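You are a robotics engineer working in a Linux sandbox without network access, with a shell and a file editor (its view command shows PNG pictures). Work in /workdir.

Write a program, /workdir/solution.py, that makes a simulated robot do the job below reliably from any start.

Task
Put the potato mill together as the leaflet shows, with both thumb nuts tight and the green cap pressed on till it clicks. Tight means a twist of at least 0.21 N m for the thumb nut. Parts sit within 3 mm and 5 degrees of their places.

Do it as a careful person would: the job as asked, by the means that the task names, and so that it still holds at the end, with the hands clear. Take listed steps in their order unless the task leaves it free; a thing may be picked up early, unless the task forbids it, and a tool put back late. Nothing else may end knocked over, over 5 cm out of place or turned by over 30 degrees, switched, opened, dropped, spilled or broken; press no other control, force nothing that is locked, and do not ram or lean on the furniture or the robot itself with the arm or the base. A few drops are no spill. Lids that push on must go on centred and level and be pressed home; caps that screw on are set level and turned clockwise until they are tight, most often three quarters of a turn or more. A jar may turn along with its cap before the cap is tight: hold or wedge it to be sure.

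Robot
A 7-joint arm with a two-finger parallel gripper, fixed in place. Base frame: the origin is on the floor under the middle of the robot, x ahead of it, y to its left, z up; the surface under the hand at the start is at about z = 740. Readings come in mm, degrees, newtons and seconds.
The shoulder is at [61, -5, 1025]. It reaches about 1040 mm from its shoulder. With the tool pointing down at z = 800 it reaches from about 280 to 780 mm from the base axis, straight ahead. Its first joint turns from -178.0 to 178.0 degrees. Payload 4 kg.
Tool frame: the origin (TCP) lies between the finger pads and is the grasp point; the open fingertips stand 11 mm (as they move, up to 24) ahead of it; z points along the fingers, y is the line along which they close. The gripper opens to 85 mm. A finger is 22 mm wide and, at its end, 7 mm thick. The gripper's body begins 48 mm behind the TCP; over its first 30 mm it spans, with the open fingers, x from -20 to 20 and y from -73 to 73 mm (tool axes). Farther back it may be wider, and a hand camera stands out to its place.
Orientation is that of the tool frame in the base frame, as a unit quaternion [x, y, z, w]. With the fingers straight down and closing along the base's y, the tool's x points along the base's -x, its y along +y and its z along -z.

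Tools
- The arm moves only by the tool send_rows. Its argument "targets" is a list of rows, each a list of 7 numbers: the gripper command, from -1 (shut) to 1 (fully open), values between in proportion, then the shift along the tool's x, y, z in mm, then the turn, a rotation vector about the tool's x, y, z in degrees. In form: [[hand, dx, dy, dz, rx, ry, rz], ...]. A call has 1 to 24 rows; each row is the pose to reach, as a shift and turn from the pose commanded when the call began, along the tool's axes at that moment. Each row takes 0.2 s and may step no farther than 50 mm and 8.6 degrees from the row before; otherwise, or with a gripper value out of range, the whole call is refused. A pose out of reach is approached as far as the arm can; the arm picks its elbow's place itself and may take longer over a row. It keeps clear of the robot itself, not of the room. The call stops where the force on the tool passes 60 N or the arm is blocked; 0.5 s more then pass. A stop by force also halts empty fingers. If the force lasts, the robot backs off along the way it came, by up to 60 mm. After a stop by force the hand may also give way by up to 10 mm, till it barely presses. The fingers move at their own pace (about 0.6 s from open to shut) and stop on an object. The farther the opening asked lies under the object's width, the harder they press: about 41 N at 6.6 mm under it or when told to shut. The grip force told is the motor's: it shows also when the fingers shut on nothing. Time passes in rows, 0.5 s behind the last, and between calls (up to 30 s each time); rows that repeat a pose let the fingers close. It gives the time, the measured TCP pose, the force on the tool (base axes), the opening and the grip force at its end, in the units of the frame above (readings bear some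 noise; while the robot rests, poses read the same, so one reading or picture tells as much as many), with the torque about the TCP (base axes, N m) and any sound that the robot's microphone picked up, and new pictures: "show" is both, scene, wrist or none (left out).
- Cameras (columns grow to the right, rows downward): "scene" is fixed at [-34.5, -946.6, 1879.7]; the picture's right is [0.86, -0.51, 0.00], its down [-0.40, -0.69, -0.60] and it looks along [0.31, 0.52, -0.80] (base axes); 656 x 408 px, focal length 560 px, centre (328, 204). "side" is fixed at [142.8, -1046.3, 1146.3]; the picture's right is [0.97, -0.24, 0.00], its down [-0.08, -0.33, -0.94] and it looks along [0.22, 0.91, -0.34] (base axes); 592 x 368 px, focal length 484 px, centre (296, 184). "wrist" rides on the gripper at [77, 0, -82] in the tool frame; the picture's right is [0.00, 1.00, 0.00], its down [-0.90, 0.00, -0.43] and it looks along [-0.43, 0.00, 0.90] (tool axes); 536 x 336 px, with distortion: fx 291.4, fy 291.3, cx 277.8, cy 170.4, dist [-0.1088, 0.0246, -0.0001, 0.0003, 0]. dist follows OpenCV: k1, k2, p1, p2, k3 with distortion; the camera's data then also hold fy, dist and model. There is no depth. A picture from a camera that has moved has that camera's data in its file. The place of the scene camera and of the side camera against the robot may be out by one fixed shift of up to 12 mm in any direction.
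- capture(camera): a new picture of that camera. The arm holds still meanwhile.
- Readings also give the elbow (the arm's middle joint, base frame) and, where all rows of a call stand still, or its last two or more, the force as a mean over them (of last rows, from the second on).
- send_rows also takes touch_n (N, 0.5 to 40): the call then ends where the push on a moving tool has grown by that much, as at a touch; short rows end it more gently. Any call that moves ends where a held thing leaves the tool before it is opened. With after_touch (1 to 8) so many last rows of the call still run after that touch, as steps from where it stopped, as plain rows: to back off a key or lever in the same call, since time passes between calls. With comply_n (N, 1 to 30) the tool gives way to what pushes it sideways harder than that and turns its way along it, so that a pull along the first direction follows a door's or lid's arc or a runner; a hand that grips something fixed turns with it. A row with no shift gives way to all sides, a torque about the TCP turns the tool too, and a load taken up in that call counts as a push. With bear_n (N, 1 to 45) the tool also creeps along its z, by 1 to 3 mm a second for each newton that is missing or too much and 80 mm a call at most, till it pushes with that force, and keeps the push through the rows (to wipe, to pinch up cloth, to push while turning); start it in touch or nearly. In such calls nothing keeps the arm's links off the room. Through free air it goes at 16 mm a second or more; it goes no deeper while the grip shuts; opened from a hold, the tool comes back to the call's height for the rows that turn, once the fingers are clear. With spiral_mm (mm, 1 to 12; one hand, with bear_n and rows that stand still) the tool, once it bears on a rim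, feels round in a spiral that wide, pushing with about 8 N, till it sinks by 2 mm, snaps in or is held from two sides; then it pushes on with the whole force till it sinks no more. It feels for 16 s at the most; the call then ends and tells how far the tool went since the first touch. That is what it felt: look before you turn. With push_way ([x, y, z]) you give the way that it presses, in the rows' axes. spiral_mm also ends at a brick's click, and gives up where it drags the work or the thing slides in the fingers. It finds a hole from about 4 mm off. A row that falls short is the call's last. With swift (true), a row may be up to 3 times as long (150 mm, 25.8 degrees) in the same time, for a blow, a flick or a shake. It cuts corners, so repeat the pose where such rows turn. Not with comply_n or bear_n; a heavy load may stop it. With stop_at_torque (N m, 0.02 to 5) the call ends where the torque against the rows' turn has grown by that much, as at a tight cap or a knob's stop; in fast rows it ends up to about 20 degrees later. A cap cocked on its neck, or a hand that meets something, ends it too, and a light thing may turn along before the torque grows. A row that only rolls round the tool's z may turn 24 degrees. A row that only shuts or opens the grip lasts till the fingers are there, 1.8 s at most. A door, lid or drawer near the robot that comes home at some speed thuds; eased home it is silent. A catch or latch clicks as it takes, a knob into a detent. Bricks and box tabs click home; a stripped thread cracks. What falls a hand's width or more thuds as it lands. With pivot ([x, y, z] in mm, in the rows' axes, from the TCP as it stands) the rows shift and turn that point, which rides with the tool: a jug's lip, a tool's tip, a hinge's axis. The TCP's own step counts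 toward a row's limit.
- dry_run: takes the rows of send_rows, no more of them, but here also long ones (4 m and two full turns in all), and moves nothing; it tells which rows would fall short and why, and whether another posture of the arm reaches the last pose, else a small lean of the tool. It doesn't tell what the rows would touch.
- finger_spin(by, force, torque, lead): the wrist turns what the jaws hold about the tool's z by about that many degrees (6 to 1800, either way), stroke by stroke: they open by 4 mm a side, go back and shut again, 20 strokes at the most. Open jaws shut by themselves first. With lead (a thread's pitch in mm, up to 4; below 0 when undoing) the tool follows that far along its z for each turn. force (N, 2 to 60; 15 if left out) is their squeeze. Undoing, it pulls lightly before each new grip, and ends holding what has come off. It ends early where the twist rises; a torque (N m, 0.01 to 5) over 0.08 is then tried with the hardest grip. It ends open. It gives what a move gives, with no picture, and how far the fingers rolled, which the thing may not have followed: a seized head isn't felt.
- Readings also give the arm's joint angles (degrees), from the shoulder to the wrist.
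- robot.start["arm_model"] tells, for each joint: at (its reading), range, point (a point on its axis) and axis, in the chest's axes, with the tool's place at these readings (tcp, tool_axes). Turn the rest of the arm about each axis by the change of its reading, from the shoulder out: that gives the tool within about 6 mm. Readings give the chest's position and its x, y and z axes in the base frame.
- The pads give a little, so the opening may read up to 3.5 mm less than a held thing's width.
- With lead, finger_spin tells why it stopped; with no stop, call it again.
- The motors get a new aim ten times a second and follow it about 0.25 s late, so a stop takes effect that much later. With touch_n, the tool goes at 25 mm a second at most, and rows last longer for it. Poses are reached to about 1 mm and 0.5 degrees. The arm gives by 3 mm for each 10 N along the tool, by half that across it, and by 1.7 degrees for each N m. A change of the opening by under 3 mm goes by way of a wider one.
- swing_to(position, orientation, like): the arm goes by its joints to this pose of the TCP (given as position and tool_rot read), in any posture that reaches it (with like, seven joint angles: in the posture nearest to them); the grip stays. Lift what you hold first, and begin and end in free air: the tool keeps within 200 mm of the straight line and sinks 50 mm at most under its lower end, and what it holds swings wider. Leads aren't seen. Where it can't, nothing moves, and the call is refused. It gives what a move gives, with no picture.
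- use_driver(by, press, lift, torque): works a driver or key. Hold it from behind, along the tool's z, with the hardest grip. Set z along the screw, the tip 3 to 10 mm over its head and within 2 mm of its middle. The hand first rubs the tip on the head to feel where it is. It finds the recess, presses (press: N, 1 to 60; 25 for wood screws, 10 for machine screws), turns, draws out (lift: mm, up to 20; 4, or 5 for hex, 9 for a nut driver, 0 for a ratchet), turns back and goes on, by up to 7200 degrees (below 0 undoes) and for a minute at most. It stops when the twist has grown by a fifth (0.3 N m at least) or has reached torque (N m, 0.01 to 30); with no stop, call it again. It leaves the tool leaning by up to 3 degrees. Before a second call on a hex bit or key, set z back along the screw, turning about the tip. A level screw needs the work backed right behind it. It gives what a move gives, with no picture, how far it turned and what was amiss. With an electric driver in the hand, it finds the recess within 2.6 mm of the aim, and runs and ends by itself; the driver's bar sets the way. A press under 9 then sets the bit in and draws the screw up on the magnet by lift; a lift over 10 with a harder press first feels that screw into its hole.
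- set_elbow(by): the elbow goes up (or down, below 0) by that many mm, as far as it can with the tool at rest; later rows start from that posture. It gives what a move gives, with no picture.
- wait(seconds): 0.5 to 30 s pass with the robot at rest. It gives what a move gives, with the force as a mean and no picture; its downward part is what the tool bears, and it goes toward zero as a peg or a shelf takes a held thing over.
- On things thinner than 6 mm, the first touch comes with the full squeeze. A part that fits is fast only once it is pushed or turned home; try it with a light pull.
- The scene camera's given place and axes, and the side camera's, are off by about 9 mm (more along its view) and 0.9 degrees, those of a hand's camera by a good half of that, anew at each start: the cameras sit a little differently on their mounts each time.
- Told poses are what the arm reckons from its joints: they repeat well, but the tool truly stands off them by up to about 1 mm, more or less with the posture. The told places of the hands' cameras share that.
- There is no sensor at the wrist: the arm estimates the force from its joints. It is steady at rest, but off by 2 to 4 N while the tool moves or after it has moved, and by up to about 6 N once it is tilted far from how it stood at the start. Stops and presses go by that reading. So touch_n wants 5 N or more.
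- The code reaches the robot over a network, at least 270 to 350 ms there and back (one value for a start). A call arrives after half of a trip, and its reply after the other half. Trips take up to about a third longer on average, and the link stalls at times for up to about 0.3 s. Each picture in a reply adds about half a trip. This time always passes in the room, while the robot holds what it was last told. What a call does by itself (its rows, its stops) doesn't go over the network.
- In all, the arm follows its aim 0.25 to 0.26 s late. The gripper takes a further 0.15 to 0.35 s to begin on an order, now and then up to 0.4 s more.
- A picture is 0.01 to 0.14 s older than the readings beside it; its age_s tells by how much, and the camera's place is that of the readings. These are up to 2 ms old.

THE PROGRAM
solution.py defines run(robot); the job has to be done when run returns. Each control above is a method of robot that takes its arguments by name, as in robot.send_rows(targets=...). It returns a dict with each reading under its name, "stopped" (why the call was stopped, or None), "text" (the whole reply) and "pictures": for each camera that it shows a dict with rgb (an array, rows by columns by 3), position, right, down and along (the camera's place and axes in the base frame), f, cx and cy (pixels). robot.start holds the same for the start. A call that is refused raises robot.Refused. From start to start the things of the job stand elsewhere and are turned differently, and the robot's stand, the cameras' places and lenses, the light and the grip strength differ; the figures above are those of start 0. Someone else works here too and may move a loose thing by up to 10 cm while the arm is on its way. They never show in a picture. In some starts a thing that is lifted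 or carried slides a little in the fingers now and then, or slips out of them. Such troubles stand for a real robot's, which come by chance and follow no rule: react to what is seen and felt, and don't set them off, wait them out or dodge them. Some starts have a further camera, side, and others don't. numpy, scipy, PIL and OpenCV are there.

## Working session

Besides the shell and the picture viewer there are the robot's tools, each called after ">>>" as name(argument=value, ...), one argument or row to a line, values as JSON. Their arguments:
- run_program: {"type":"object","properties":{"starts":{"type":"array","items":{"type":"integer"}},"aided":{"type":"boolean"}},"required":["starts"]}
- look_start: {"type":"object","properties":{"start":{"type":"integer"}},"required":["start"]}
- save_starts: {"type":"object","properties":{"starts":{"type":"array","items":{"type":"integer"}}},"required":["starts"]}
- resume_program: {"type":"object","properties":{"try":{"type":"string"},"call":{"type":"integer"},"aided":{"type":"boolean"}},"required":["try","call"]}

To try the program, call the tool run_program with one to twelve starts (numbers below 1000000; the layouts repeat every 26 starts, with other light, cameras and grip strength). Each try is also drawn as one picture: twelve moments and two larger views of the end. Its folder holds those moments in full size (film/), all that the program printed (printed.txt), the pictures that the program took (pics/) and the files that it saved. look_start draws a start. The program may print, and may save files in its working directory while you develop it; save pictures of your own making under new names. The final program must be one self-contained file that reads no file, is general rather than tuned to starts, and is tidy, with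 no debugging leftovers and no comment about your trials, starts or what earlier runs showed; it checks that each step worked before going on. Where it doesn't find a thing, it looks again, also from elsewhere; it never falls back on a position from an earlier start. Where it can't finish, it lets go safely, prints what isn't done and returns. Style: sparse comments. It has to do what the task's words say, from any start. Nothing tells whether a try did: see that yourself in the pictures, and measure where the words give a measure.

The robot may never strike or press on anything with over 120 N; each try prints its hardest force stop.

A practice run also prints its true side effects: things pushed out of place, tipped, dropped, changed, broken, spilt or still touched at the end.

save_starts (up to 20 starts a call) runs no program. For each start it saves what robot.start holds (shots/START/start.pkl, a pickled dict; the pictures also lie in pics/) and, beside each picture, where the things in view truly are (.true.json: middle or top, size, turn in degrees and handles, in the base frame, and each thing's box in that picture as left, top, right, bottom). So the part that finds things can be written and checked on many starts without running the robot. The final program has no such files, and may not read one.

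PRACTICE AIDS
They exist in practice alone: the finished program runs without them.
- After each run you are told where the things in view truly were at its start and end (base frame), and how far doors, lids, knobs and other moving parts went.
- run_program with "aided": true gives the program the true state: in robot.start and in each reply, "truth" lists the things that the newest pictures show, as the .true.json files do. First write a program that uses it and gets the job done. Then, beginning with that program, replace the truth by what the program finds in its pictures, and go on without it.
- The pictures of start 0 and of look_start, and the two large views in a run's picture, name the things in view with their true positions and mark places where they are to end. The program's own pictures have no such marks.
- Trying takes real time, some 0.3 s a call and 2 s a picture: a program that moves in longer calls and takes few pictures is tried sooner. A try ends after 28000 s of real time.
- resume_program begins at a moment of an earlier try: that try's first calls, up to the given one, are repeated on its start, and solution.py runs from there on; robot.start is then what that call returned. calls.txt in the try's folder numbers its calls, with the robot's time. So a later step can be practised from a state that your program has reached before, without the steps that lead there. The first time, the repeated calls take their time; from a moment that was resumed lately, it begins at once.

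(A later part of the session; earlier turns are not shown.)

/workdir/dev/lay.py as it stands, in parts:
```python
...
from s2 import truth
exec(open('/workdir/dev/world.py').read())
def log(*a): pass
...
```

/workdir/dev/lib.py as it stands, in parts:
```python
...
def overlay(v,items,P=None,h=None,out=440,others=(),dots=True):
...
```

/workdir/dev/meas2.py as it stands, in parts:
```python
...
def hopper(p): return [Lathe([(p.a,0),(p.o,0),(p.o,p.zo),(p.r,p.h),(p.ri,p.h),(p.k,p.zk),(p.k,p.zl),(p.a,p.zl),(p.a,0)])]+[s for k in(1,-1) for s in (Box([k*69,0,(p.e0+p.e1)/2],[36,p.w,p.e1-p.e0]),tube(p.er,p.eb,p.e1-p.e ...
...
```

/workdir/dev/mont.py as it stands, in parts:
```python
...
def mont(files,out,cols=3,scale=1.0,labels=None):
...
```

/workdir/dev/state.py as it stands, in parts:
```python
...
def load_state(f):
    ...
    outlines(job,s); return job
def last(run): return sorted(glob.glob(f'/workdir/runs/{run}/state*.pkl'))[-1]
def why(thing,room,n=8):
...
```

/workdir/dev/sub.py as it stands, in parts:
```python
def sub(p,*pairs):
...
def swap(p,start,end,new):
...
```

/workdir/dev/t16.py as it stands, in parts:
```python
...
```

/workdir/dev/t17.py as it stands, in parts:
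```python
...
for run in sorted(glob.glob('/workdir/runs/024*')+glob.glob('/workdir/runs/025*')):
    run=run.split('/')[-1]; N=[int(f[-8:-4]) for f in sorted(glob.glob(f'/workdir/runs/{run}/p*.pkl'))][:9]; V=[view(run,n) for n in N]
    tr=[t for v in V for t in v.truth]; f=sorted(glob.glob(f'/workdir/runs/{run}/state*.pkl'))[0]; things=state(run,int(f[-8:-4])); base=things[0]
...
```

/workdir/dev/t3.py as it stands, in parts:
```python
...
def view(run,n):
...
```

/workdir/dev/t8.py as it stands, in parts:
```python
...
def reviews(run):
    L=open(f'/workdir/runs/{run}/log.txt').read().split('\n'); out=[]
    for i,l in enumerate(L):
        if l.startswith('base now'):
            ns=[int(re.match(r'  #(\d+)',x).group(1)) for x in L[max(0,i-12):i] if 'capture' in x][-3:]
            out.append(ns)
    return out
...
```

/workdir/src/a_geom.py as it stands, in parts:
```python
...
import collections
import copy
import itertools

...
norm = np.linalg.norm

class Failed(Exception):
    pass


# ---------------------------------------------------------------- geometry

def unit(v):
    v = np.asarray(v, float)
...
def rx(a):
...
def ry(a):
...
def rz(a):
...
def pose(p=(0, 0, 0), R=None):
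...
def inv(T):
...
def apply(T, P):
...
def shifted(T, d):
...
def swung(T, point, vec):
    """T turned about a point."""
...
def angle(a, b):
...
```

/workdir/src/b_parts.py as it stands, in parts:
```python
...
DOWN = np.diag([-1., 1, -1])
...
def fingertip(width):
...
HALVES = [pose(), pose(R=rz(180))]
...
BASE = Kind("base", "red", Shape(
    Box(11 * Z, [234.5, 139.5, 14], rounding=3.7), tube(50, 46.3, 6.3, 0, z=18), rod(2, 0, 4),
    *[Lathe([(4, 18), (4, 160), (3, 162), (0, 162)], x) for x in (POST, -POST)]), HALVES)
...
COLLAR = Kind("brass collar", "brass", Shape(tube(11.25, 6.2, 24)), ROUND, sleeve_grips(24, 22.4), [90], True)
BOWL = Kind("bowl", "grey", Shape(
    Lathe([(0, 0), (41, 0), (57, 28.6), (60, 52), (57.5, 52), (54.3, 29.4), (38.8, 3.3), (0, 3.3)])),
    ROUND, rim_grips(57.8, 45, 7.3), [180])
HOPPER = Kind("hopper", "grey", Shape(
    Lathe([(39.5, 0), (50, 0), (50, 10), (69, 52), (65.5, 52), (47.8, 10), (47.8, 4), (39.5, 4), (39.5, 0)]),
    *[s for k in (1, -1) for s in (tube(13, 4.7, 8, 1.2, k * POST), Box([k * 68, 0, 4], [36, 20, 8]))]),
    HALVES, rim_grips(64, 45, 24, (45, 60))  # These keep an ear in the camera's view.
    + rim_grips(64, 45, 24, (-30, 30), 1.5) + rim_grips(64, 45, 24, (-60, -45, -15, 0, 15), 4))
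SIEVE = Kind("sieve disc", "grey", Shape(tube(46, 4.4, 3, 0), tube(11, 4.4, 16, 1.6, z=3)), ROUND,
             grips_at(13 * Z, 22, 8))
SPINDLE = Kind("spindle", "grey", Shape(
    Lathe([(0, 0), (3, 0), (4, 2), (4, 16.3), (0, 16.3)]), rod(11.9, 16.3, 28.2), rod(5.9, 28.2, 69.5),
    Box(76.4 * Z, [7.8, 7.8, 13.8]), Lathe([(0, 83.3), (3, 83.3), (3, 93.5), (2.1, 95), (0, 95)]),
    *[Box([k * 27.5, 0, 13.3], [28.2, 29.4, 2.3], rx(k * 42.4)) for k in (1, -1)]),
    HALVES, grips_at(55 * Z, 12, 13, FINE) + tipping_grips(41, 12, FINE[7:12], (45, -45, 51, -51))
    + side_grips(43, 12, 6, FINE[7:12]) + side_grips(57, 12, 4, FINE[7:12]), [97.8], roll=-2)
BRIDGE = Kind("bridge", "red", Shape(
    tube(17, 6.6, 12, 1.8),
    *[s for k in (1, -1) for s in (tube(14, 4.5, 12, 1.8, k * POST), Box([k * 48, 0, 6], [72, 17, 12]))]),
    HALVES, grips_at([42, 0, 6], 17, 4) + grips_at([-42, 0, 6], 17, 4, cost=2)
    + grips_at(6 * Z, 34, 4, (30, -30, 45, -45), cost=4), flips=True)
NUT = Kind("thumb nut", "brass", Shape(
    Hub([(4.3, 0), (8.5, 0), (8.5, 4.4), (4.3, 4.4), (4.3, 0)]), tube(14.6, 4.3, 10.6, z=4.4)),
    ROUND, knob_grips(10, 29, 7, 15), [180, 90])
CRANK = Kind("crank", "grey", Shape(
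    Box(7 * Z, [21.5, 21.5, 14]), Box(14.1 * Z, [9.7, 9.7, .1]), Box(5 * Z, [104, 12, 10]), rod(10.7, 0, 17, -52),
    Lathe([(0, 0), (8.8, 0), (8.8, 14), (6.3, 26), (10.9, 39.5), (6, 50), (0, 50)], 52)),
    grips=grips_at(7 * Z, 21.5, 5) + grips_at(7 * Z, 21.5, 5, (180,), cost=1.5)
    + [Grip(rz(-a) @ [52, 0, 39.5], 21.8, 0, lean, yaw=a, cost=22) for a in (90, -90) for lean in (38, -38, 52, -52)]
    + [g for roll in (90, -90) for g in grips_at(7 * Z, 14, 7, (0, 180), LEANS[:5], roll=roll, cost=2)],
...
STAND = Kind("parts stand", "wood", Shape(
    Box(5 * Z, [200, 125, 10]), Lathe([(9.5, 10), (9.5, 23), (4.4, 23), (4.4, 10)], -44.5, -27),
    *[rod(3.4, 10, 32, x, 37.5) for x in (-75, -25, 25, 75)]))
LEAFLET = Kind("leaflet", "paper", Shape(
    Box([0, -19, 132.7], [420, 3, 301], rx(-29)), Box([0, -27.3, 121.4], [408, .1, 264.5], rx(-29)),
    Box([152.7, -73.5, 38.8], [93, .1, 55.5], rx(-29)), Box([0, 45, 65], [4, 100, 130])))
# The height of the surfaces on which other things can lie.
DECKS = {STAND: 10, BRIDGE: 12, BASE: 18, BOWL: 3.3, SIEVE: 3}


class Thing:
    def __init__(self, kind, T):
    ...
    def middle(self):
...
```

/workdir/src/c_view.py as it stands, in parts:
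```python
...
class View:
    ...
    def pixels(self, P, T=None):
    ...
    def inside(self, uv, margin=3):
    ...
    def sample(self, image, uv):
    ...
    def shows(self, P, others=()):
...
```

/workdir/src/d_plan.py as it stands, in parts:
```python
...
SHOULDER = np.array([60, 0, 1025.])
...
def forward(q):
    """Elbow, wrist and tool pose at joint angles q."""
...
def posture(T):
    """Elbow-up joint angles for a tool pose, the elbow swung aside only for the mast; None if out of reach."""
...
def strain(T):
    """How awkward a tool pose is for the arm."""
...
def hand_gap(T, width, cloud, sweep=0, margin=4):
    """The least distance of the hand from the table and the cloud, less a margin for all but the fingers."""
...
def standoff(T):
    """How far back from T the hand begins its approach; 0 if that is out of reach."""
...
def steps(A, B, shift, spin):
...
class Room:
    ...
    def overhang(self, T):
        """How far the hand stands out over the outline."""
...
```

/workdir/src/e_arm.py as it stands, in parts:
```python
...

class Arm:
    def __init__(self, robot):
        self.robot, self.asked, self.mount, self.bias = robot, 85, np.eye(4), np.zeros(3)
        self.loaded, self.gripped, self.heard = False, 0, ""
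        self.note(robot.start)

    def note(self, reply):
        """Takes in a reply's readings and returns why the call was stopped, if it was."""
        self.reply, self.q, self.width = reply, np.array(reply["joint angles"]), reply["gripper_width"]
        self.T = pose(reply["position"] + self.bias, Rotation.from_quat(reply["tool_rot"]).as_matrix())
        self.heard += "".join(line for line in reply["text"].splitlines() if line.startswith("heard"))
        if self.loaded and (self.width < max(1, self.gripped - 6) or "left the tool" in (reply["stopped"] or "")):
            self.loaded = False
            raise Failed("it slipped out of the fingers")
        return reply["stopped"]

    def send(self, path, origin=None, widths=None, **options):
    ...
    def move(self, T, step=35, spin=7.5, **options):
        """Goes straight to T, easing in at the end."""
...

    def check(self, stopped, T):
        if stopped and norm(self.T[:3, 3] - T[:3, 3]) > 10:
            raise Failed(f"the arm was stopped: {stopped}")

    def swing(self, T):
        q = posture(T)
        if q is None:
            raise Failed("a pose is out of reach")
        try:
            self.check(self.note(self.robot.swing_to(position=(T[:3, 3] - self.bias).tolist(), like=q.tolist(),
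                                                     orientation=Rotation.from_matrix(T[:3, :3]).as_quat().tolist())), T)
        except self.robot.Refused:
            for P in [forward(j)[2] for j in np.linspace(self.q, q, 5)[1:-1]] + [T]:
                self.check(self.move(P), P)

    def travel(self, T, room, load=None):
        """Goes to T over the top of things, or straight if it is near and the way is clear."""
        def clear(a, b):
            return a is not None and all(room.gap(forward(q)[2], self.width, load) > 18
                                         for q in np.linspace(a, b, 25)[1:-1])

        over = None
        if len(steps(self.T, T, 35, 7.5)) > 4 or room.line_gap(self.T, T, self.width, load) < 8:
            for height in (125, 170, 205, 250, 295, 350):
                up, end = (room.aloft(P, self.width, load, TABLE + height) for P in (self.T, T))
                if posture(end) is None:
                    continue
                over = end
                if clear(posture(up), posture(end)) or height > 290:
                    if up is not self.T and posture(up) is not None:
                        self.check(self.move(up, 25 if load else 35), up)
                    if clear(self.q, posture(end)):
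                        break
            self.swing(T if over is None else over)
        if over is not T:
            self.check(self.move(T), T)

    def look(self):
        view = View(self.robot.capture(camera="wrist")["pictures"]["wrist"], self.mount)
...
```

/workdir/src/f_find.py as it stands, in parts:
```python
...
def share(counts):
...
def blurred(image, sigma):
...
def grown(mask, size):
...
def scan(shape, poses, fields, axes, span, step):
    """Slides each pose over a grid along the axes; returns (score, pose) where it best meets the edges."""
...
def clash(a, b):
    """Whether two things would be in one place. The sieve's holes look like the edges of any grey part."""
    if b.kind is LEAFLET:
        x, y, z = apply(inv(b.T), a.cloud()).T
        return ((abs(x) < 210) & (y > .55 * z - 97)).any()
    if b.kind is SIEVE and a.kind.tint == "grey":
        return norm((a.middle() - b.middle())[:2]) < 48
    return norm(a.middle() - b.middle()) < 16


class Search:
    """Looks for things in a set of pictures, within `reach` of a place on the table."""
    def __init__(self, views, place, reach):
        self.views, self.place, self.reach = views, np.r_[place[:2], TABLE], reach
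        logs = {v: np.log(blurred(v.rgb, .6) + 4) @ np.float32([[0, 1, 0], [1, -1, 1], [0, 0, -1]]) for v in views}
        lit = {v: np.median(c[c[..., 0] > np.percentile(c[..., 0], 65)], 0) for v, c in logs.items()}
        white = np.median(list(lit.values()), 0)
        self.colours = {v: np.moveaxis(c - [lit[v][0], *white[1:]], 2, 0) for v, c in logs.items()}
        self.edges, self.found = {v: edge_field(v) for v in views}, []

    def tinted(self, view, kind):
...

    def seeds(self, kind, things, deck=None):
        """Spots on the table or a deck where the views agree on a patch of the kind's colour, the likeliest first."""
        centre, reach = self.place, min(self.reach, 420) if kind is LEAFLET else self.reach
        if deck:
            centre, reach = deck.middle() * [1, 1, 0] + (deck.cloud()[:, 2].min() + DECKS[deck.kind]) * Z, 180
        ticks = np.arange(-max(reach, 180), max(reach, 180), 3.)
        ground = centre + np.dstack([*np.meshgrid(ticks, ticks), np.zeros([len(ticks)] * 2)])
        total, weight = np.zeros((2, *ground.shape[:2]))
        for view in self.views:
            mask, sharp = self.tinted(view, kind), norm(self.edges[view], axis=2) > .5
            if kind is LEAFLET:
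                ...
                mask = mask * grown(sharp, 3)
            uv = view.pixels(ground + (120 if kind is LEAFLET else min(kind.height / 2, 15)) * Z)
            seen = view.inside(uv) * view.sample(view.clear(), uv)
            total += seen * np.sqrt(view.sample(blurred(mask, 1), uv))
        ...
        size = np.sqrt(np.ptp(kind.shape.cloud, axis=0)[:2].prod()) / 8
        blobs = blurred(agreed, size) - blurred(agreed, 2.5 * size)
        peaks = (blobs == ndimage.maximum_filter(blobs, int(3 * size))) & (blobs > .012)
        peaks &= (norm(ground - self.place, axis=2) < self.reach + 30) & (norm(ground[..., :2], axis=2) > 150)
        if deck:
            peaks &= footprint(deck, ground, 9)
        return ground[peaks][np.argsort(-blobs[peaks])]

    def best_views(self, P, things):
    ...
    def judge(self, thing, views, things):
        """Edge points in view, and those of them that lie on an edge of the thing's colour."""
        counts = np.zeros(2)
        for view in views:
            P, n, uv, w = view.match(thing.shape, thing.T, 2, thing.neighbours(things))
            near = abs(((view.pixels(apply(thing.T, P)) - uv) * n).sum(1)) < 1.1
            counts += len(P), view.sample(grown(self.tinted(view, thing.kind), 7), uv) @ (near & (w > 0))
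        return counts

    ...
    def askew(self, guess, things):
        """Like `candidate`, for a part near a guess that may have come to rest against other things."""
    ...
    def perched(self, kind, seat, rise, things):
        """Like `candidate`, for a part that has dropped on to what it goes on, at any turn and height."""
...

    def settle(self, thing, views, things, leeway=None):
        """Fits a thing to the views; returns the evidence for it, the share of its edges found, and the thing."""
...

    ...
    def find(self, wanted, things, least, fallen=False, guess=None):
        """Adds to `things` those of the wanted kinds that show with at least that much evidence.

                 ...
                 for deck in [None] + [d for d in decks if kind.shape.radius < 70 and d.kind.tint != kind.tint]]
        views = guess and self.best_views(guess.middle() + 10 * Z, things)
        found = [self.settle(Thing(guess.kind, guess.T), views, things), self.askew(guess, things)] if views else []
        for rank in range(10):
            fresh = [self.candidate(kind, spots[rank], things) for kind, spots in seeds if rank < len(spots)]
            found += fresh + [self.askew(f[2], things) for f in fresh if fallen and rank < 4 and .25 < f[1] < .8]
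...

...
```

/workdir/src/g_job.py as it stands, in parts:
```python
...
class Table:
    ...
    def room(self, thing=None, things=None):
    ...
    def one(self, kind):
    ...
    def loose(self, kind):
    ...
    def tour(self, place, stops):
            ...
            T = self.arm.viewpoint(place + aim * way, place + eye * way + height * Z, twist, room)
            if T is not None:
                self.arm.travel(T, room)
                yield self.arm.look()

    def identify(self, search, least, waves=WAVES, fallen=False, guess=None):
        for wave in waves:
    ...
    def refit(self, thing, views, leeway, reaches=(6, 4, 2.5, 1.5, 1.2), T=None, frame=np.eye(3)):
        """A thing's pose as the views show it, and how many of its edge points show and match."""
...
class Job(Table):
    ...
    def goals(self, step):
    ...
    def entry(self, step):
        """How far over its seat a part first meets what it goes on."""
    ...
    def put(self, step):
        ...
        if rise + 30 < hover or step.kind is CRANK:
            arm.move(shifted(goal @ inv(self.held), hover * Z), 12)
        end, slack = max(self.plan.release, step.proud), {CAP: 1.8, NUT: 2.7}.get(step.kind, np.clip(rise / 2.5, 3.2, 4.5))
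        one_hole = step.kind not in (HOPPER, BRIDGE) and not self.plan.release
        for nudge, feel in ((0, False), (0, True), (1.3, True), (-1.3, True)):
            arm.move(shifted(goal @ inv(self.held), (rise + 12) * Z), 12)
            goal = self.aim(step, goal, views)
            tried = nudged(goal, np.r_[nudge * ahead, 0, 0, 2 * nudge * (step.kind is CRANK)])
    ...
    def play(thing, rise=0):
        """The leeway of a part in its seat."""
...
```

```bash
cd /workdir; cp -r src src_026
cat > /tmp/e.py <<'E'
import sys; sys.path.insert(0,'/workdir/dev')
from sub import *
sub('src/a_geom.py',('''class Failed(Exception):
    pass
''','''class Failed(Exception):
    pass


class Unreached(Failed):
    """A move ended at the arm's own limits, without meeting anything."""
'''))
p='src/e_arm.py'
sub(p,('''        return reply["stopped"]
''','''        return reply["stopped"] or (SHORT if SHORT in reply["text"] else None)
'''),('''class Arm:
''','''SHORT = "out of reach"


class Arm:
'''))
swap(p,'    def check(self, stopped, T):','    def travel(','''    def check(self, stopped, T):
        if stopped and norm(self.T[:3, 3] - T[:3, 3]) > 10:
            error = Unreached if stopped == SHORT or "robot's body" in stopped else Failed
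            raise error(f"the arm was stopped: {stopped}")

    def go(self, T, step=35):
        self.check(self.move(T, step), T)

    def swing_to(self, T, q):
        """Returns whether the robot found a way."""
        try:
            reply = self.robot.swing_to(position=(T[:3, 3] - self.bias).tolist(), like=q.tolist(),
                                        orientation=Rotation.from_matrix(T[:3, :3]).as_quat().tolist())
            self.check(self.note(reply), T)
        except self.robot.Refused:
            return False
        except Unreached:
            self.move(swung(self.T, SHOULDER, -7 * Z))  # Away from the mast.
            return False
        return True

    def swing(self, T):
        """Goes to T by the joints, in stages if need be."""
        q = posture(T)
        if q is None:
            raise Unreached("a pose is out of reach")
        if not self.swing_to(T, q):
            for P, j in [(forward(j)[2], j) for j in np.linspace(self.q, q, 5)[1:-1]] + [(T, q)]:
                if not self.swing_to(P, j):
                    stopped = self.move(P)
                    if P is T or stopped != SHORT:
                        self.check(stopped, P)

''')
sub(p,('''                        self.check(self.move(up, 25 if load else 35), up)
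''','''                        with contextlib.suppress(Unreached):
                            self.go(up, 25 if load else 35)
'''),('''            self.check(self.move(T), T)

    def look''','''            self.go(T)

    def look'''),('''                    stopped = self.move(P)
                    if P is T or stopped != SHORT:
                        self.check(stopped, P)
''','''                    with contextlib.suppress(*[Unreached] * (P is not T)):
                        self.go(P)
'''))
sub('src/a_geom.py',('import copy\n','import contextlib\nimport copy\n'))
p='src/g_job.py'
sub(p,('''            if T is not None:
                self.arm.travel(T, room)
                yield self.arm.look()
''','''            if T is not None:
                with contextlib.suppress(Unreached):
                    self.arm.travel(T, room)
                yield self.arm.look()
'''),('''            arm.move(shifted(goal @ inv(self.held), hover * Z), 12)
        end,''','''            arm.go(shifted(goal @ inv(self.held), hover * Z), 12)
        end,'''),('''            arm.move(shifted(goal @ inv(self.held), (rise + 12) * Z), 12)
''','''            arm.go(shifted(goal @ inv(self.held), (rise + 12) * Z), 12)
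'''))
p='src/f_find.py'
sub(p,('''        white = np.median(list(lit.values()), 0)''','''        white = np.median(list(lit.values()) or [np.zeros(3)], 0)'''),
('''    def seeds(self, kind, things, deck=None):
        """Spots on the table or a deck where the views agree on a patch of the kind's colour, the likeliest first."""
''','''    def seeds(self, kind, things, deck=None, rim=None):
        """Spots on the table or a deck, the likeliest first, where the views agree on a patch of the kind's colour,
        or on a rim of the given radius and height."""
'''),
('''            uv = view.pixels(ground + (120 if kind is LEAFLET else min(kind.height / 2, 15)) * Z)
''','''            uv = view.pixels(ground + (rim[1] if rim else 120 if kind is LEAFLET else min(kind.height / 2, 15)) * Z)
'''),
('''        blobs = blurred(agreed, size) - blurred(agreed, 2.5 * size)
''','''        blobs = blurred(agreed, size) - blurred(agreed, 2.5 * size)
        if rim:
            ring = np.exp(-(np.hypot(*np.mgrid[-26:27, -26:27]) - rim[0] / 3) ** 2 / 2)
            blobs = cv2.filter2D(np.sqrt(agreed), -1, ring / ring.sum()) - blurred(np.sqrt(agreed), 3 * size)
'''),
('''        views = guess and self.best_views(guess''','''        seeds += [(kind, self.seeds(kind, things, rim=RIMS[kind])[:2]) for kind in wanted if kind in RIMS]
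        views = guess and self.best_views(guess'''))
sub('src/b_parts.py',('''BOWL: 3.3, SIEVE: 3}
''','''BOWL: 3.3, SIEVE: 3}
# The radius and height of rims round a plain inside.
RIMS = {BOWL: (59, 52), HOPPER: (67, 52)}
'''))
E
python /tmp/e.py; export OMP_NUM_THREADS=1 OPENBLAS_NUM_THREADS=1; cat > /tmp/x.py <<'E'
import sys; sys.path.insert(0,'/workdir/dev')
from t16 import *
from state import *
run='026_start23'
job=load_state(last(run)); things=[t for t in job.things if t.kind is not BOWL]
V=[view(run,n) for n in (109,111,113)]; S=Search(V,np.array([-250,382,766.]),260)
print('seeds',S.seeds(BOWL,things,rim=RIMS[BOWL])[:4].round())
S.find([BOWL],list(things),7,True)
for e,s,t in sorted(S.found,key=lambda f:-f[0])[:3]: print(round(e,1),round(s,2),t.middle().round(),round(angle(t.T[:3,2],Z)))
for run in sorted(glob.glob('/workdir/runs/02[56]*')):
    run=run[14:]; N=[int(f[-8:-4]) for f in sorted(glob.glob(f'/workdir/runs/{run}/p*.pkl'))][:9]; V=[view(run,n) for n in N]
    job=load_state(sorted(glob.glob(f'/workdir/runs/{run}/state*.pkl'))[0]); S=Search(V,job.one(BASE).middle(),620); out=[]
    for k in (BOWL,HOPPER):
        known=[t for t in job.things if t.kind in (BASE,LEAFLET,STAND,BRIDGE,SIEVE)+(HOPPER,)*(k is BOWL)]
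        for rim in (None,RIMS[k]):
            sd=S.seeds(k,known,rim=rim); d=norm((sd-job.one(k).middle())[:,:2],axis=1); out.append((int(d.argmin()),int(d.min())))
    print(run,out)
E
python /tmp/x.py
```

```text
seeds [[-282.  434.  740.]
 [ -78.  602.  740.]
 [-321.  326.  740.]
 [-321.  542.  740.]]
62.7 0.73 [-280.  435.  766.] 0
51.8 0.66 [-280.  435.  766.] 1
14.4 0.5 [-289.  429.  794.] 152
025_start10 [(2, 29), (0, 1), (0, 21), (0, 1)]
025_start15 [(1, 21), (0, 2), (0, 19), (0, 1)]
025_start30 [(1, 24), (0, 2), (0, 12), (0, 1)]
025_start38 [(0, 18), (0, 3), (0, 20), (0, 1)]
025_start4 [(1, 30), (0, 1), (0, 12), (0, 1)]
025_start47 [(4, 33), (0, 0), (0, 24), (0, 0)]
025_start48 [(2, 43), (0, 1), (0, 30), (0, 1)]
025_start49 [(2, 24), (0, 1), (0, 3), (0, 1)]
025_start50 [(0, 32), (0, 1), (0, 15), (0, 0)]
025_start51 [(0, 29), (0, 0), (0, 26), (0, 1)]
025_start7 [(2, 29), (0, 1), (0, 17), (0, 2)]
025_start8 [(0, 26), (0, 2), (0, 36), (0, 0)]
026_start1 [(3, 28), (0, 1), (0, 64), (0, 1)]
026_start12 [(0, 29), (0, 2), (0, 17), (0, 1)]
026_start13 [(0, 23), (0, 0), (0, 14), (0, 1)]
026_start14 [(2, 26), (0, 0), (0, 45), (0, 1)]
026_start16 [(1, 31), (0, 1), (1, 19), (0, 2)]
026_start17 [(0, 23), (0, 1), (0, 12), (0, 0)]
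026_start19 [(1, 23), (0, 1), (0, 31), (0, 2)]
026_start20 [(2, 29), (0, 0), (0, 10), (0, 2)]
026_start23 [(2, 29), (0, 1), (0, 9), (0, 1)]
026_start3 [(0, 24), (0, 0), (0, 16), (0, 1)]
026_start5 [(3, 27), (0, 1), (0, 38), (0, 0)]
026_start9 [(2, 27), (0, 1), (0, 12), (0, 2)]
```

```bash
cd /workdir; export OMP_NUM_THREADS=1 OPENBLAS_NUM_THREADS=1; for s in 1 9 3 14; do echo "== $s"; grep -v '^  #' runs/026_start$s/log.txt | cut -c1-170 | grep -v '^base now' | tail -7; done; cat > /tmp/x.py <<'E'
import sys; sys.path.insert(0,'/workdir/dev')
from t16 import *
ims=[]
for run,name in (('026_start1','thumb nut'),('026_start9','thumb nut'),('026_start3','collar'),('026_start5','bridge'),('026_start20','spindle'),('026_start12','spindle')):
    N=[int(f[-8:-4]) for f in sorted(glob.glob(f'/workdir/runs/{run}/p*.pkl'))]
    if run.endswith('12'): N=[n for n in N if n<200][-30:]
    k=0
    for n in N[::-1]:
        v=view(run,n); tr=[t for t in v.truth if name in t['name'] and (t['centre'][2]<890)]
        if name=='thumb nut': tr=[t for t in tr if t['centre'][2]>800]
        if tr and k<2 and v.inside(v.pixels(np.array(tr[0]['centre'],float)),30): ims.append(overlay(v,[],tr[0]['centre'],120,380)); k+=1; print(run,n,tr[0]['centre'],tr[0]['tilt'])
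mont(ims,'/tmp/a.png',4,1)
E
python /tmp/x.py
```

```text
== 1
mate [206, 200] [0.14, -0.14, 0.25] [0.02, 0.02, -0.02] TRUE-est [-1.7, 2.7, 0.4] c [55, 479, 821] yaw -21.0/159 tilt 0/0.2
down left 0.77 rise 12.0 [-0.03, -0.03] [-0.3, -1.1, 3.0]
placed 0.84 [-0.57, 0.05, 0.0] TRUE-est [-1.4, 2.1, 1.1] c [-33, 512, 905] yaw 168.0/-36 tilt 0/0.2
===== thumb nut 343 695
found thumb nut [22.17, 0.81] TRUE-est [-1.5, 2.2, 0.2] c [82, 493, 832] yaw -176.0/0 tilt 180/180.0
FAILED no grip was found for it 352 742
real 1901.85 cpu 321.23 sim 773.4
== 9
DROP thumb nut 4 7
TROUBLE it slipped out of the fingers
found thumb nut [28.47, 0.79] TRUE-est [0.6, 1.2, -0.1] c [120, 578, 835] yaw 78.0/58 tilt 30/31.4
found thumb nut [33.41, 0.85] TRUE-est [0.6, 1.3, -0.1] c [120, 578, 835] yaw 78.0/53 tilt 30/31.4
found thumb nut [31.9, 0.84] TRUE-est [0.6, 1.1, -0.1] c [120, 578, 835] yaw 78.0/52 tilt 30/31.4
FAILED no grip was found for it 377 869
real 1795.01 cpu 245.25 sim 901.2
== 3
seated? [0.14, -0.05, -0.33] 0.09
perched? -19.4 0.09 TRUE-est [27.6, 3.1, -32.3] c [294, 556, 836] yaw -120.0/-126 tilt 90/12.6
found brass collar [18.61, 0.7] TRUE-est [-0.5, 2.6, 0.5] c [294, 556, 836] yaw -120.0/60 tilt 90/90.0
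found brass collar [12.96, 0.65] TRUE-est [-0.5, 2.6, 0.5] c [294, 556, 836] yaw -120.0/59 tilt 90/90.0
found brass collar [12.44, 0.64] TRUE-est [-0.3, 2.6, 0.5] c [294, 556, 836] yaw -120.0/59 tilt 90/90.0
FAILED no grip was found for it 231 477
real 1338.72 cpu 292.54 sim 509.0
== 14
plan [('cream sleeve', -45, 23)] 0
pick cream sleeve lean -45 cost 23.1 support 0.83 moved 1.19 TRUE-est [-0.2, 1.3, 1.0] c [373, 503, 757] yaw -169.0/-38 tilt 108/72.1
width 18.9 20
DROP cream sleeve 8 11
TROUBLE it slipped out of the fingers
FAILED the arm was stopped: the arm was blocked (arm near the robot's body); the commanded pose is now the measured one 269 609
real 1221.09 cpu 141.3 sim 610.1
026_start1 352 [82.0, 493.0, 832.0] 180
026_start1 350 [82.0, 493.0, 832.0] 180
026_start9 377 [120.0, 578.0, 835.0] 30
026_start9 375 [120.0, 578.0, 835.0] 30
026_start3 231 [294.0, 556.0, 836.0] 90
026_start3 229 [294.0, 556.0, 836.0] 90
026_start5 348 [173.0, 675.0, 746.0] 0
026_start5 346 [173.0, 675.0, 746.0] 0
026_start20 365 [513.0, 773.0, 749.0] 97
026_start20 363 [513.0, 773.0, 749.0] 97
026_start12 199 [523.0, -132.0, 848.0] 85
026_start12 197 [523.0, -132.0, 848.0] 85
```

View /tmp/a.png

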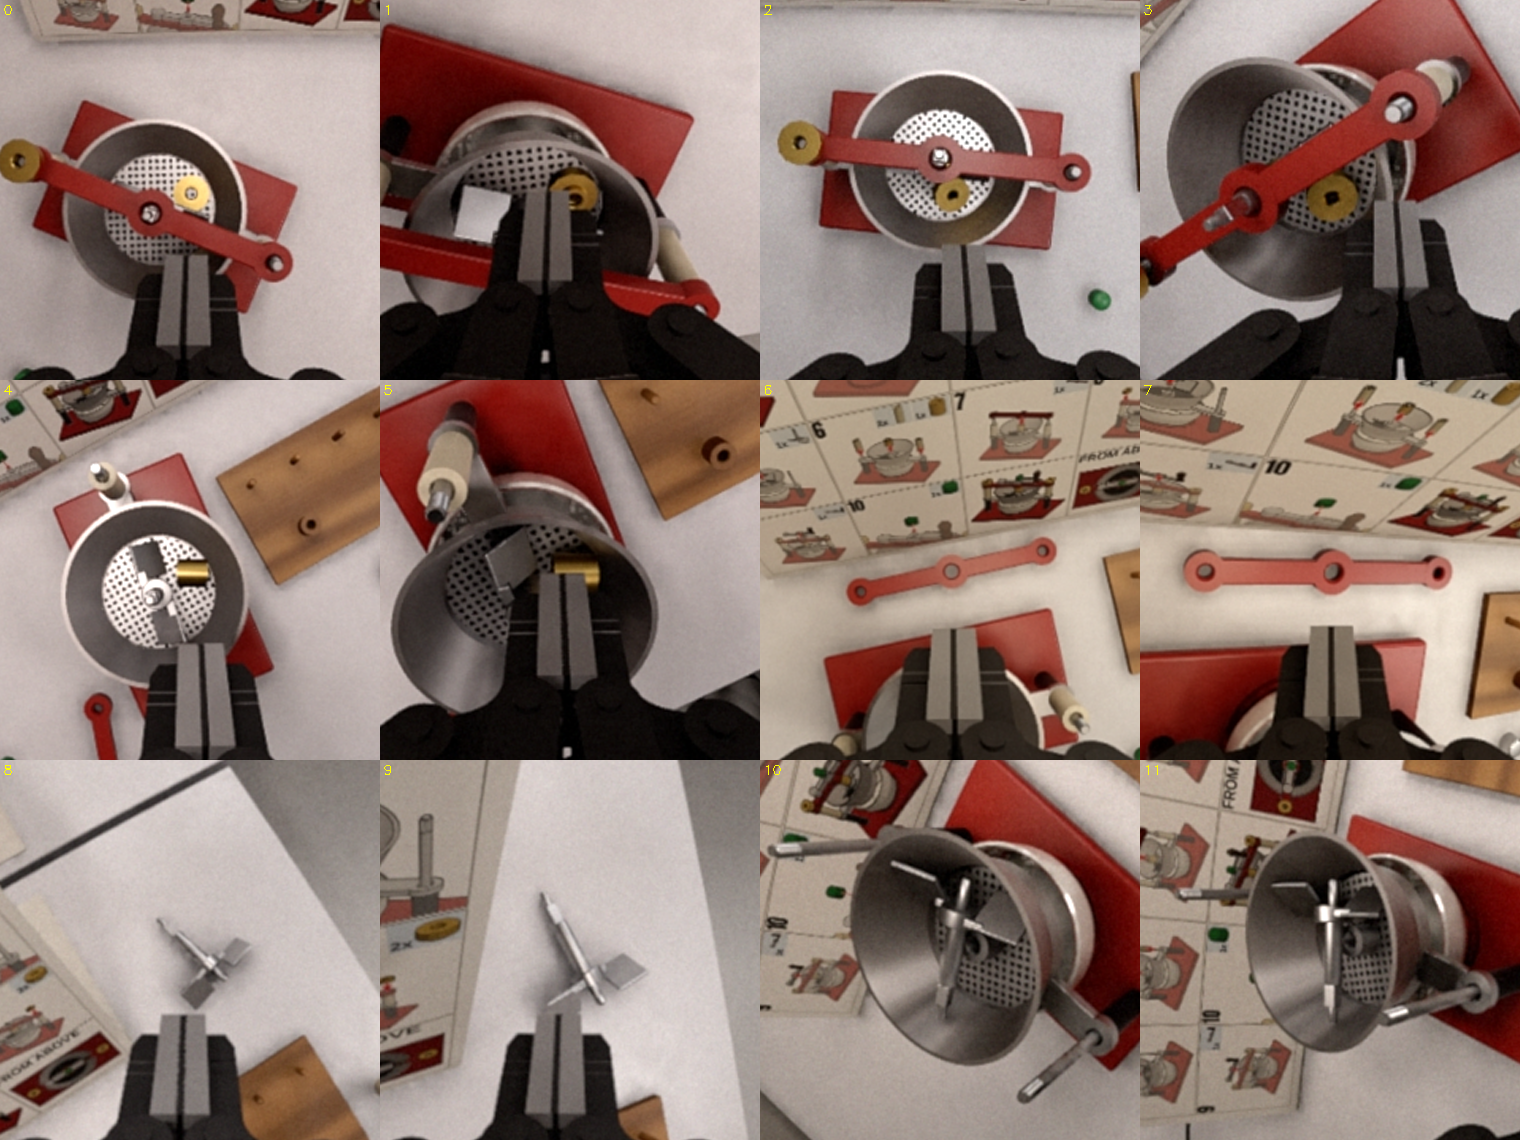

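```bash
cd /workdir; export OMP_NUM_THREADS=1 OPENBLAS_NUM_THREADS=1; cat > dev/rough.py <<'E'
from state import *
def pinches(thing):
    """Tool poses, with the part's width there, at which the fingers close on opposite sides of it."""
    cloud, middle = thing.cloud(), thing.middle()
    for lean in (0, 9, 18, 27, 36, 45, 54, 62):
        for way, spin in itertools.product(range(0, 360, 15 if lean > 10 else 30 if lean else 360), range(0, 180, 12)):
            R = rz(way) @ ry(lean) @ rz(spin - way) @ DOWN
            if abs(R[2, 1]) > .62:
                continue
            Q = (cloud - middle) @ R
            for x in np.arange(-2, 3) * max(4, np.ptp(Q[:, 0]) / 7):
                S = Q[abs(Q[:, 0] - x) < 9]
                if len(S) < 9: continue
                low, high = S[:, 1].min(), S[:, 1].max()
                A, B = S[S[:, 1] < low + .9], S[S[:, 1] > high - .9]
                A, B = A[A[:, 2] < A[:, 2].min() + 4], B[B[:, 2] < B[:, 2].min() + 4]
                skew = norm(A[:, None, ::2] - B[:, ::2], axis=2).min() / (high - low)
                if high - low < 60 and skew < .5:
                    depth = max(A[:, 2].min(), B[:, 2].min()) + 2
                    yield pose(middle + R @ [x, (low + high) / 2, depth - fingertip(high - low)], R), high - low, skew, abs(x)
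def rough(thing,room,spare=6):
    near=room.near(thing.middle()); near=near[norm(near-thing.middle(),axis=1)<260]; close=near[norm(near-thing.middle(),axis=1)<75]; out=[]; n=0
    for T,w,skew,x in pinches(thing):
        n+=1
        if hand_gap(T,w+spare,close[::2],40,1)<-1: continue
        for S in HALVES:
            P=T@S; s=strain(P)
            if s<99 and standoff(P):
                g=hand_gap(P,w+spare,near,60,1)
                if g>-1: out.append((round(g,1),round(s,1),round(w),round(skew,2),round(x),round(angle(P[:3,2],-Z)),round(room.overhang(P)),P))
    return n,sorted(out,key=lambda o:-o[0])
if __name__=='__main__':
  for run,k in (('026_start1',NUT),('026_start9',NUT),('026_start3',COLLAR),('026_start5',BRIDGE),('026_start20',SPINDLE),('025_start7',COLLAR)):
    job=load_state(last(run)); t=job.loose(k)[-1]; t0=time.time(); n,out=rough(t,job.room(t)); print(run,apply(inv(job.one(BASE).T),t.middle()).round(),n,len(out),round(time.time()-t0))
    for o in out[:4]: print('   ',*o[:-1])
E
python dev/rough.py
```

```text
026_start1 [-21. -23.  92.] 9465 0 20
026_start9 [-10.  22.  95.] 8674 8 19
    0.4 0.0 31 0.08 4 18 0
    -0.3 0.0 31 0.1 0 18 0
    -0.5 0.0 31 0.05 4 18 0
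    -0.5 0.0 31 0.05 0 18 0
026_start3 [  4. -32.  96.] 8806 246 18
    5.2 3.3 29 0.04 9 18 0
    5.2 0.2 29 0.04 9 18 0
    4.3 2.4 31 0.3 5 9 0
    4.3 0.3 31 0.3 5 9 0
026_start5 [ 28. 126.   6.] 2918 54 8
    7.9 0.0 51 0.26 43 9 0
    5.0 1.6 31 0.45 52 9 0
    5.0 0.6 31 0.45 52 9 0
    4.5 0.1 51 0.28 43 9 0
026_start20 [350. 165.  11.] 2405 38 1
    30.0 1.7 56 0.29 12 36 0
    28.7 0.9 52 0.17 11 36 0
    28.1 1.5 33 0.41 0 45 0
    26.4 0.2 50 0.26 22 36 0
025_start7 [-130.  -13.   12.] 8808 150 9
    9.1 0.5 26 0.29 8 27 0
    7.0 0.5 32 0.23 4 36 0
    6.4 0.4 32 0.19 0 27 0
    6.2 0.6 27 0.18 8 27 0
```

```bash
cd /workdir; export OMP_NUM_THREADS=1 OPENBLAS_NUM_THREADS=1; grep -n -E "DROP|seated|perched|capture" runs/026_start12/log.txt | sed -n '/DROP spindle/,$p' | head -8 | cut -c1-100; cat > /tmp/x.py <<'E'
import sys; sys.path.insert(0,'/workdir/dev')
from t16 import *
from state import *
run='026_start12'
L=open(f'/workdir/runs/{run}/log.txt').read(); n0=int(re.findall(r'#(\d+)',L[L.index('DROP spindle'):])[0])
N=[int(f[-8:-4]) for f in sorted(glob.glob(f'/workdir/runs/{run}/p*.pkl')) if int(f[-8:-4])>n0]
job=load_state(last(run)); things=job.things; c=job.one(HOPPER).middle()
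ims=[]
for ns in (N[:3],N[3:11]):
  V=[view(run,n) for n in ns]; S=Search(V,c,70); t0=time.time(); kind=SPINDLE
  fields=S.fields(kind,c,3,things); print(ns,len(fields))
  poses=[pose(c,rz(a)@rx(tilt)@rz(b))@pose(-kind.shape.middle) for a in range(0,360,15) for b in range(0,180,30) for tilt in (60,80,100)]
  r=scan(kind.shape,poses,fields,np.eye(3),20,5); print(time.time()-t0)
  for s,T in r[:6]:
    e,sup,t=S.askew(Thing(kind,T),things); print(round(s),round(e,1),round(sup,2),t.middle().round(),round(angle(t.T[:3,2],Z)),round(time.time()-t0))
    if len(ims)<12: ims.append(overlay(fields[-1][0],[(kind.shape,t.T)],c,80,250))
mont(ims,'/tmp/a.png',6,1)
E
python /tmp/x.py
```

```text
249:DROP spindle 2 5
257:  #171 capture wrist
259:  #173 capture wrist
261:  #175 capture wrist
263:seated? [0.04, 0.16, 0.07] 0.58
264:perched? 55.91 0.65 TRUE-est [6.0, 9.2, -22.1] c [523, -132, 848] yaw -165.0/29 tilt 85/1.3
272:  #182 capture wrist
274:  #184 capture wrist
[171, 173, 175] 3
7.514065980911255
9 63.3 0.66 [ 521. -133.  846.] 86 11
8 66.0 0.67 [ 521. -132.  847.] 84 14
5 69.5 0.69 [ 521. -132.  847.] 86 18
4 22.6 0.5 [ 524. -153.  855.] 72 22
3 56.6 0.63 [ 521. -133.  844.] 90 26
2 52.2 0.62 [ 520. -135.  842.] 92 30
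[182, 184, 186, 188, 191, 197, 199, 201] 4
9.571205854415894
19 41.7 0.63 [ 521. -132.  847.] 84 14
11 48.5 0.67 [ 521. -131.  847.] 86 19
7 49.0 0.67 [ 521. -131.  847.] 86 23
5 43.2 0.64 [ 520. -132.  848.] 86 28
1 2.5 0.49 [ 532. -120.  814.] 45 32
0 -2.2 0.34 [ 542. -151.  820.] 53 37
```

View /tmp/a.png

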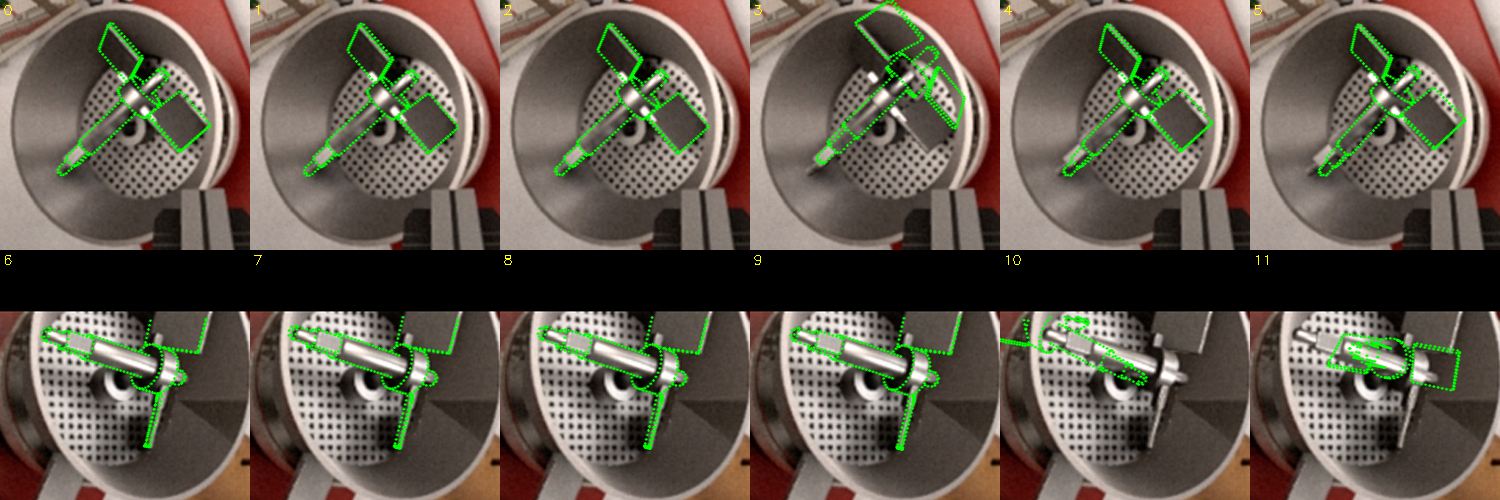

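```bash
cd /workdir; export OMP_NUM_THREADS=1 OPENBLAS_NUM_THREADS=1; cat > /tmp/e.py <<'E'
import sys; sys.path.insert(0,'/workdir/dev')
from sub import *
p='src/f_find.py'
sub(p,('''    if b.kind is SIEVE and a.kind.tint == "grey":''','''    if b.kind is SIEVE and a.kind.tint == "grey" and not b.placed:'''),
('''        """Edge points in view, and those of them that lie on an edge of the thing's colour."""
        counts = np.zeros(2)
''','''        """Edge points in view, and those of them that lie on an edge of the thing's colour.

        Against the sieve's holes, a grey part's edges count for little.
        """
        counts = np.zeros(2)
        holes = [(t.shape, t.T) for t in things if t.kind is SIEVE and t.placed and thing.kind in (SPINDLE, CRANK)]
'''),
('''            near = abs(((view.pixels(apply(thing.T, P)) - uv) * n).sum(1)) < 1.1
            counts += len(P), view.sample(grown(self.tinted(view, thing.kind), 7), uv) @ (near & (w > 0))
''','''            P = apply(thing.T, P)
            met = (abs(((view.pixels(P) - uv) * n).sum(1)) < 1.1) & (w > 0)
            worth = np.where(view.shows(2 * P - view.T[:3, 3], holes), 1, .15) if holes else np.ones(len(P))
            counts += worth.sum(), worth @ (met * view.sample(grown(self.tinted(view, thing.kind), 7), uv))
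'''),
('''    def settle(self, thing''','''    def tumbled(self, kind, centre, things):
        """Candidates for a long part that lies across the hopper."""
        fields = self.fields(kind, centre, 3, things)
        poses = [pose(centre, rz(a) @ rx(tilt) @ rz(b)) @ pose(-kind.shape.middle) for a in range(0, 360, 15)
                 for tilt, b in (itertools.product((60, 80, 100), range(0, 180, 30)) if kind is SPINDLE else
                                 itertools.product(range(0, 360, 30), (0,)))]
        ranked = scan(kind.shape, poses, fields, np.eye(3), 20, 5) if len(fields) > 1 else []
        return [self.askew(Thing(kind, T), things) for _, T in ranked[:3]]

    def settle(self, thing'''),
('''        for rank in range(10):
            fresh = [''','''        hoppers = [t.middle() for t in things if t.kind is HOPPER and t.placed and fallen and not guess]
        for rank in range(10):
            if rank == 3:
                found += [f for kind in {SPINDLE, CRANK} & set(wanted) for p in hoppers for f in self.tumbled(kind, p, things)]
            fresh = ['''))
E
python /tmp/e.py;  cat > /tmp/x.py <<'E'
import sys; sys.path.insert(0,'/workdir/dev')
from t16 import *
from state import *
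def after(run,mark,k=3,which=0):
    L=open(f'/workdir/runs/{run}/log.txt').read(); i=[m.start() for m in re.finditer(mark,L)][which]; n0=int(re.findall(r'#(\d+)',L[i:])[0])
    N=[int(f[-8:-4]) for f in sorted(glob.glob(f'/workdir/runs/{run}/p*.pkl')) if int(f[-8:-4])>n0][:k]
    return n0,[view(run,n) for n in N]
for run,mark,true in (('026_start12','DROP spindle',0),('025_start15','DROP spindle',0),('026_start3','DROP brass',1),('026_start1','DROP brass',1),('026_start9','DROP brass',1),('026_start5','DROP brass',1),('026_start13','DROP brass',1),('025_start7','DROP brass',1)):
    n0,V=after(run,mark); job=load_state([f for f in sorted(glob.glob(f'/workdir/runs/{run}/state*.pkl')) if int(f[-8:-4])<=n0][-1])
    sp=job.one(SPINDLE); job.things.remove(sp); step=job.steps[5]; goal=job.goals(step)[0]
    S=Search(V,goal[:3,3],260); t=Thing(SPINDLE,sp.T if true else goal)
    views=[v for v in V if v.inside(v.pixels(t.middle()))]
    if not views: continue
    t.T=job.refit(t,views,job.play(t,1),(2.5,1.5,1.2))[0]; c=S.judge(t,views,job.things)
    e,s,p=S.perched(SPINDLE,goal,job.entry(step),job.things)
    print(run,true,'seated',c.round(),round(share(c),2),'perched',round(e,1),round(s,2),[(x['centre'],x['tilt']) for x in V[1].truth if 'spindle' in x['name']],flush=True)
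    if not true:
        th=list(job.things); t0=time.time(); print(S.find([SPINDLE],th,7,True),[(round(e,1),round(s,2),t.middle().round().tolist()) for e,s,t in sorted(S.found,key=lambda f:-f[0])[:4]],time.time()-t0)
E
python /tmp/x.py
```

```text
026_start12 0 seated [282. 134.] 0.47 perched 5.5 0.53 [([523.0, -132.0, 848.0], 85)]
[<lib.Kind object at 0x7fc7c6c63020>] [(np.float64(30.4), np.float64(0.69), [521.0, -132.0, 847.0]), (np.float64(30.3), np.float64(0.7), [521.0, -132.0, 847.0]), (np.float64(27.5), np.float64(0.67), [521.0, -132.0, 847.0]), (np.float64(11.0), np.float64(0.53), [677.0, 48.0, 788.0])] 77.09620022773743
025_start15 0 seated [179.  96.] 0.52 perched 6.0 0.54 [([236.0, 716.0, 778.0], 40)]
[<lib.Kind object at 0x7fc7c6c63020>] [(np.float64(57.1), np.float64(0.73), [236.0, 718.0, 779.0]), (np.float64(20.9), np.float64(0.56), [233.0, 704.0, 788.0]), (np.float64(12.3), np.float64(0.54), [151.0, 709.0, 749.0]), (np.float64(8.3), np.float64(0.53), [49.0, 730.0, 788.0])] 53.70126128196716
026_start3 1 seated [270. 197.] 0.72 perched 37.4 0.84 [([262.0, 555.0, 873.0], 0)]
026_start1 1 seated [241. 195.] 0.79 perched 28.7 0.79 [([55.0, 479.0, 873.0], 0)]
026_start9 1 seated [279. 241.] 0.85 perched 38.9 0.85 [([112.0, 601.0, 873.0], 0)]
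026_start5 1 seated [261. 216.] 0.81 perched 33.2 0.82 [([142.0, 548.0, 873.0], 0)]
026_start13 1 seated [286. 239.] 0.82 perched 35.9 0.81 [([95.0, 584.0, 873.0], 0)]
025_start7 1 seated [256. 199.] 0.76 perched 32.2 0.81 [([551.0, 346.0, 873.0], 0)]
```

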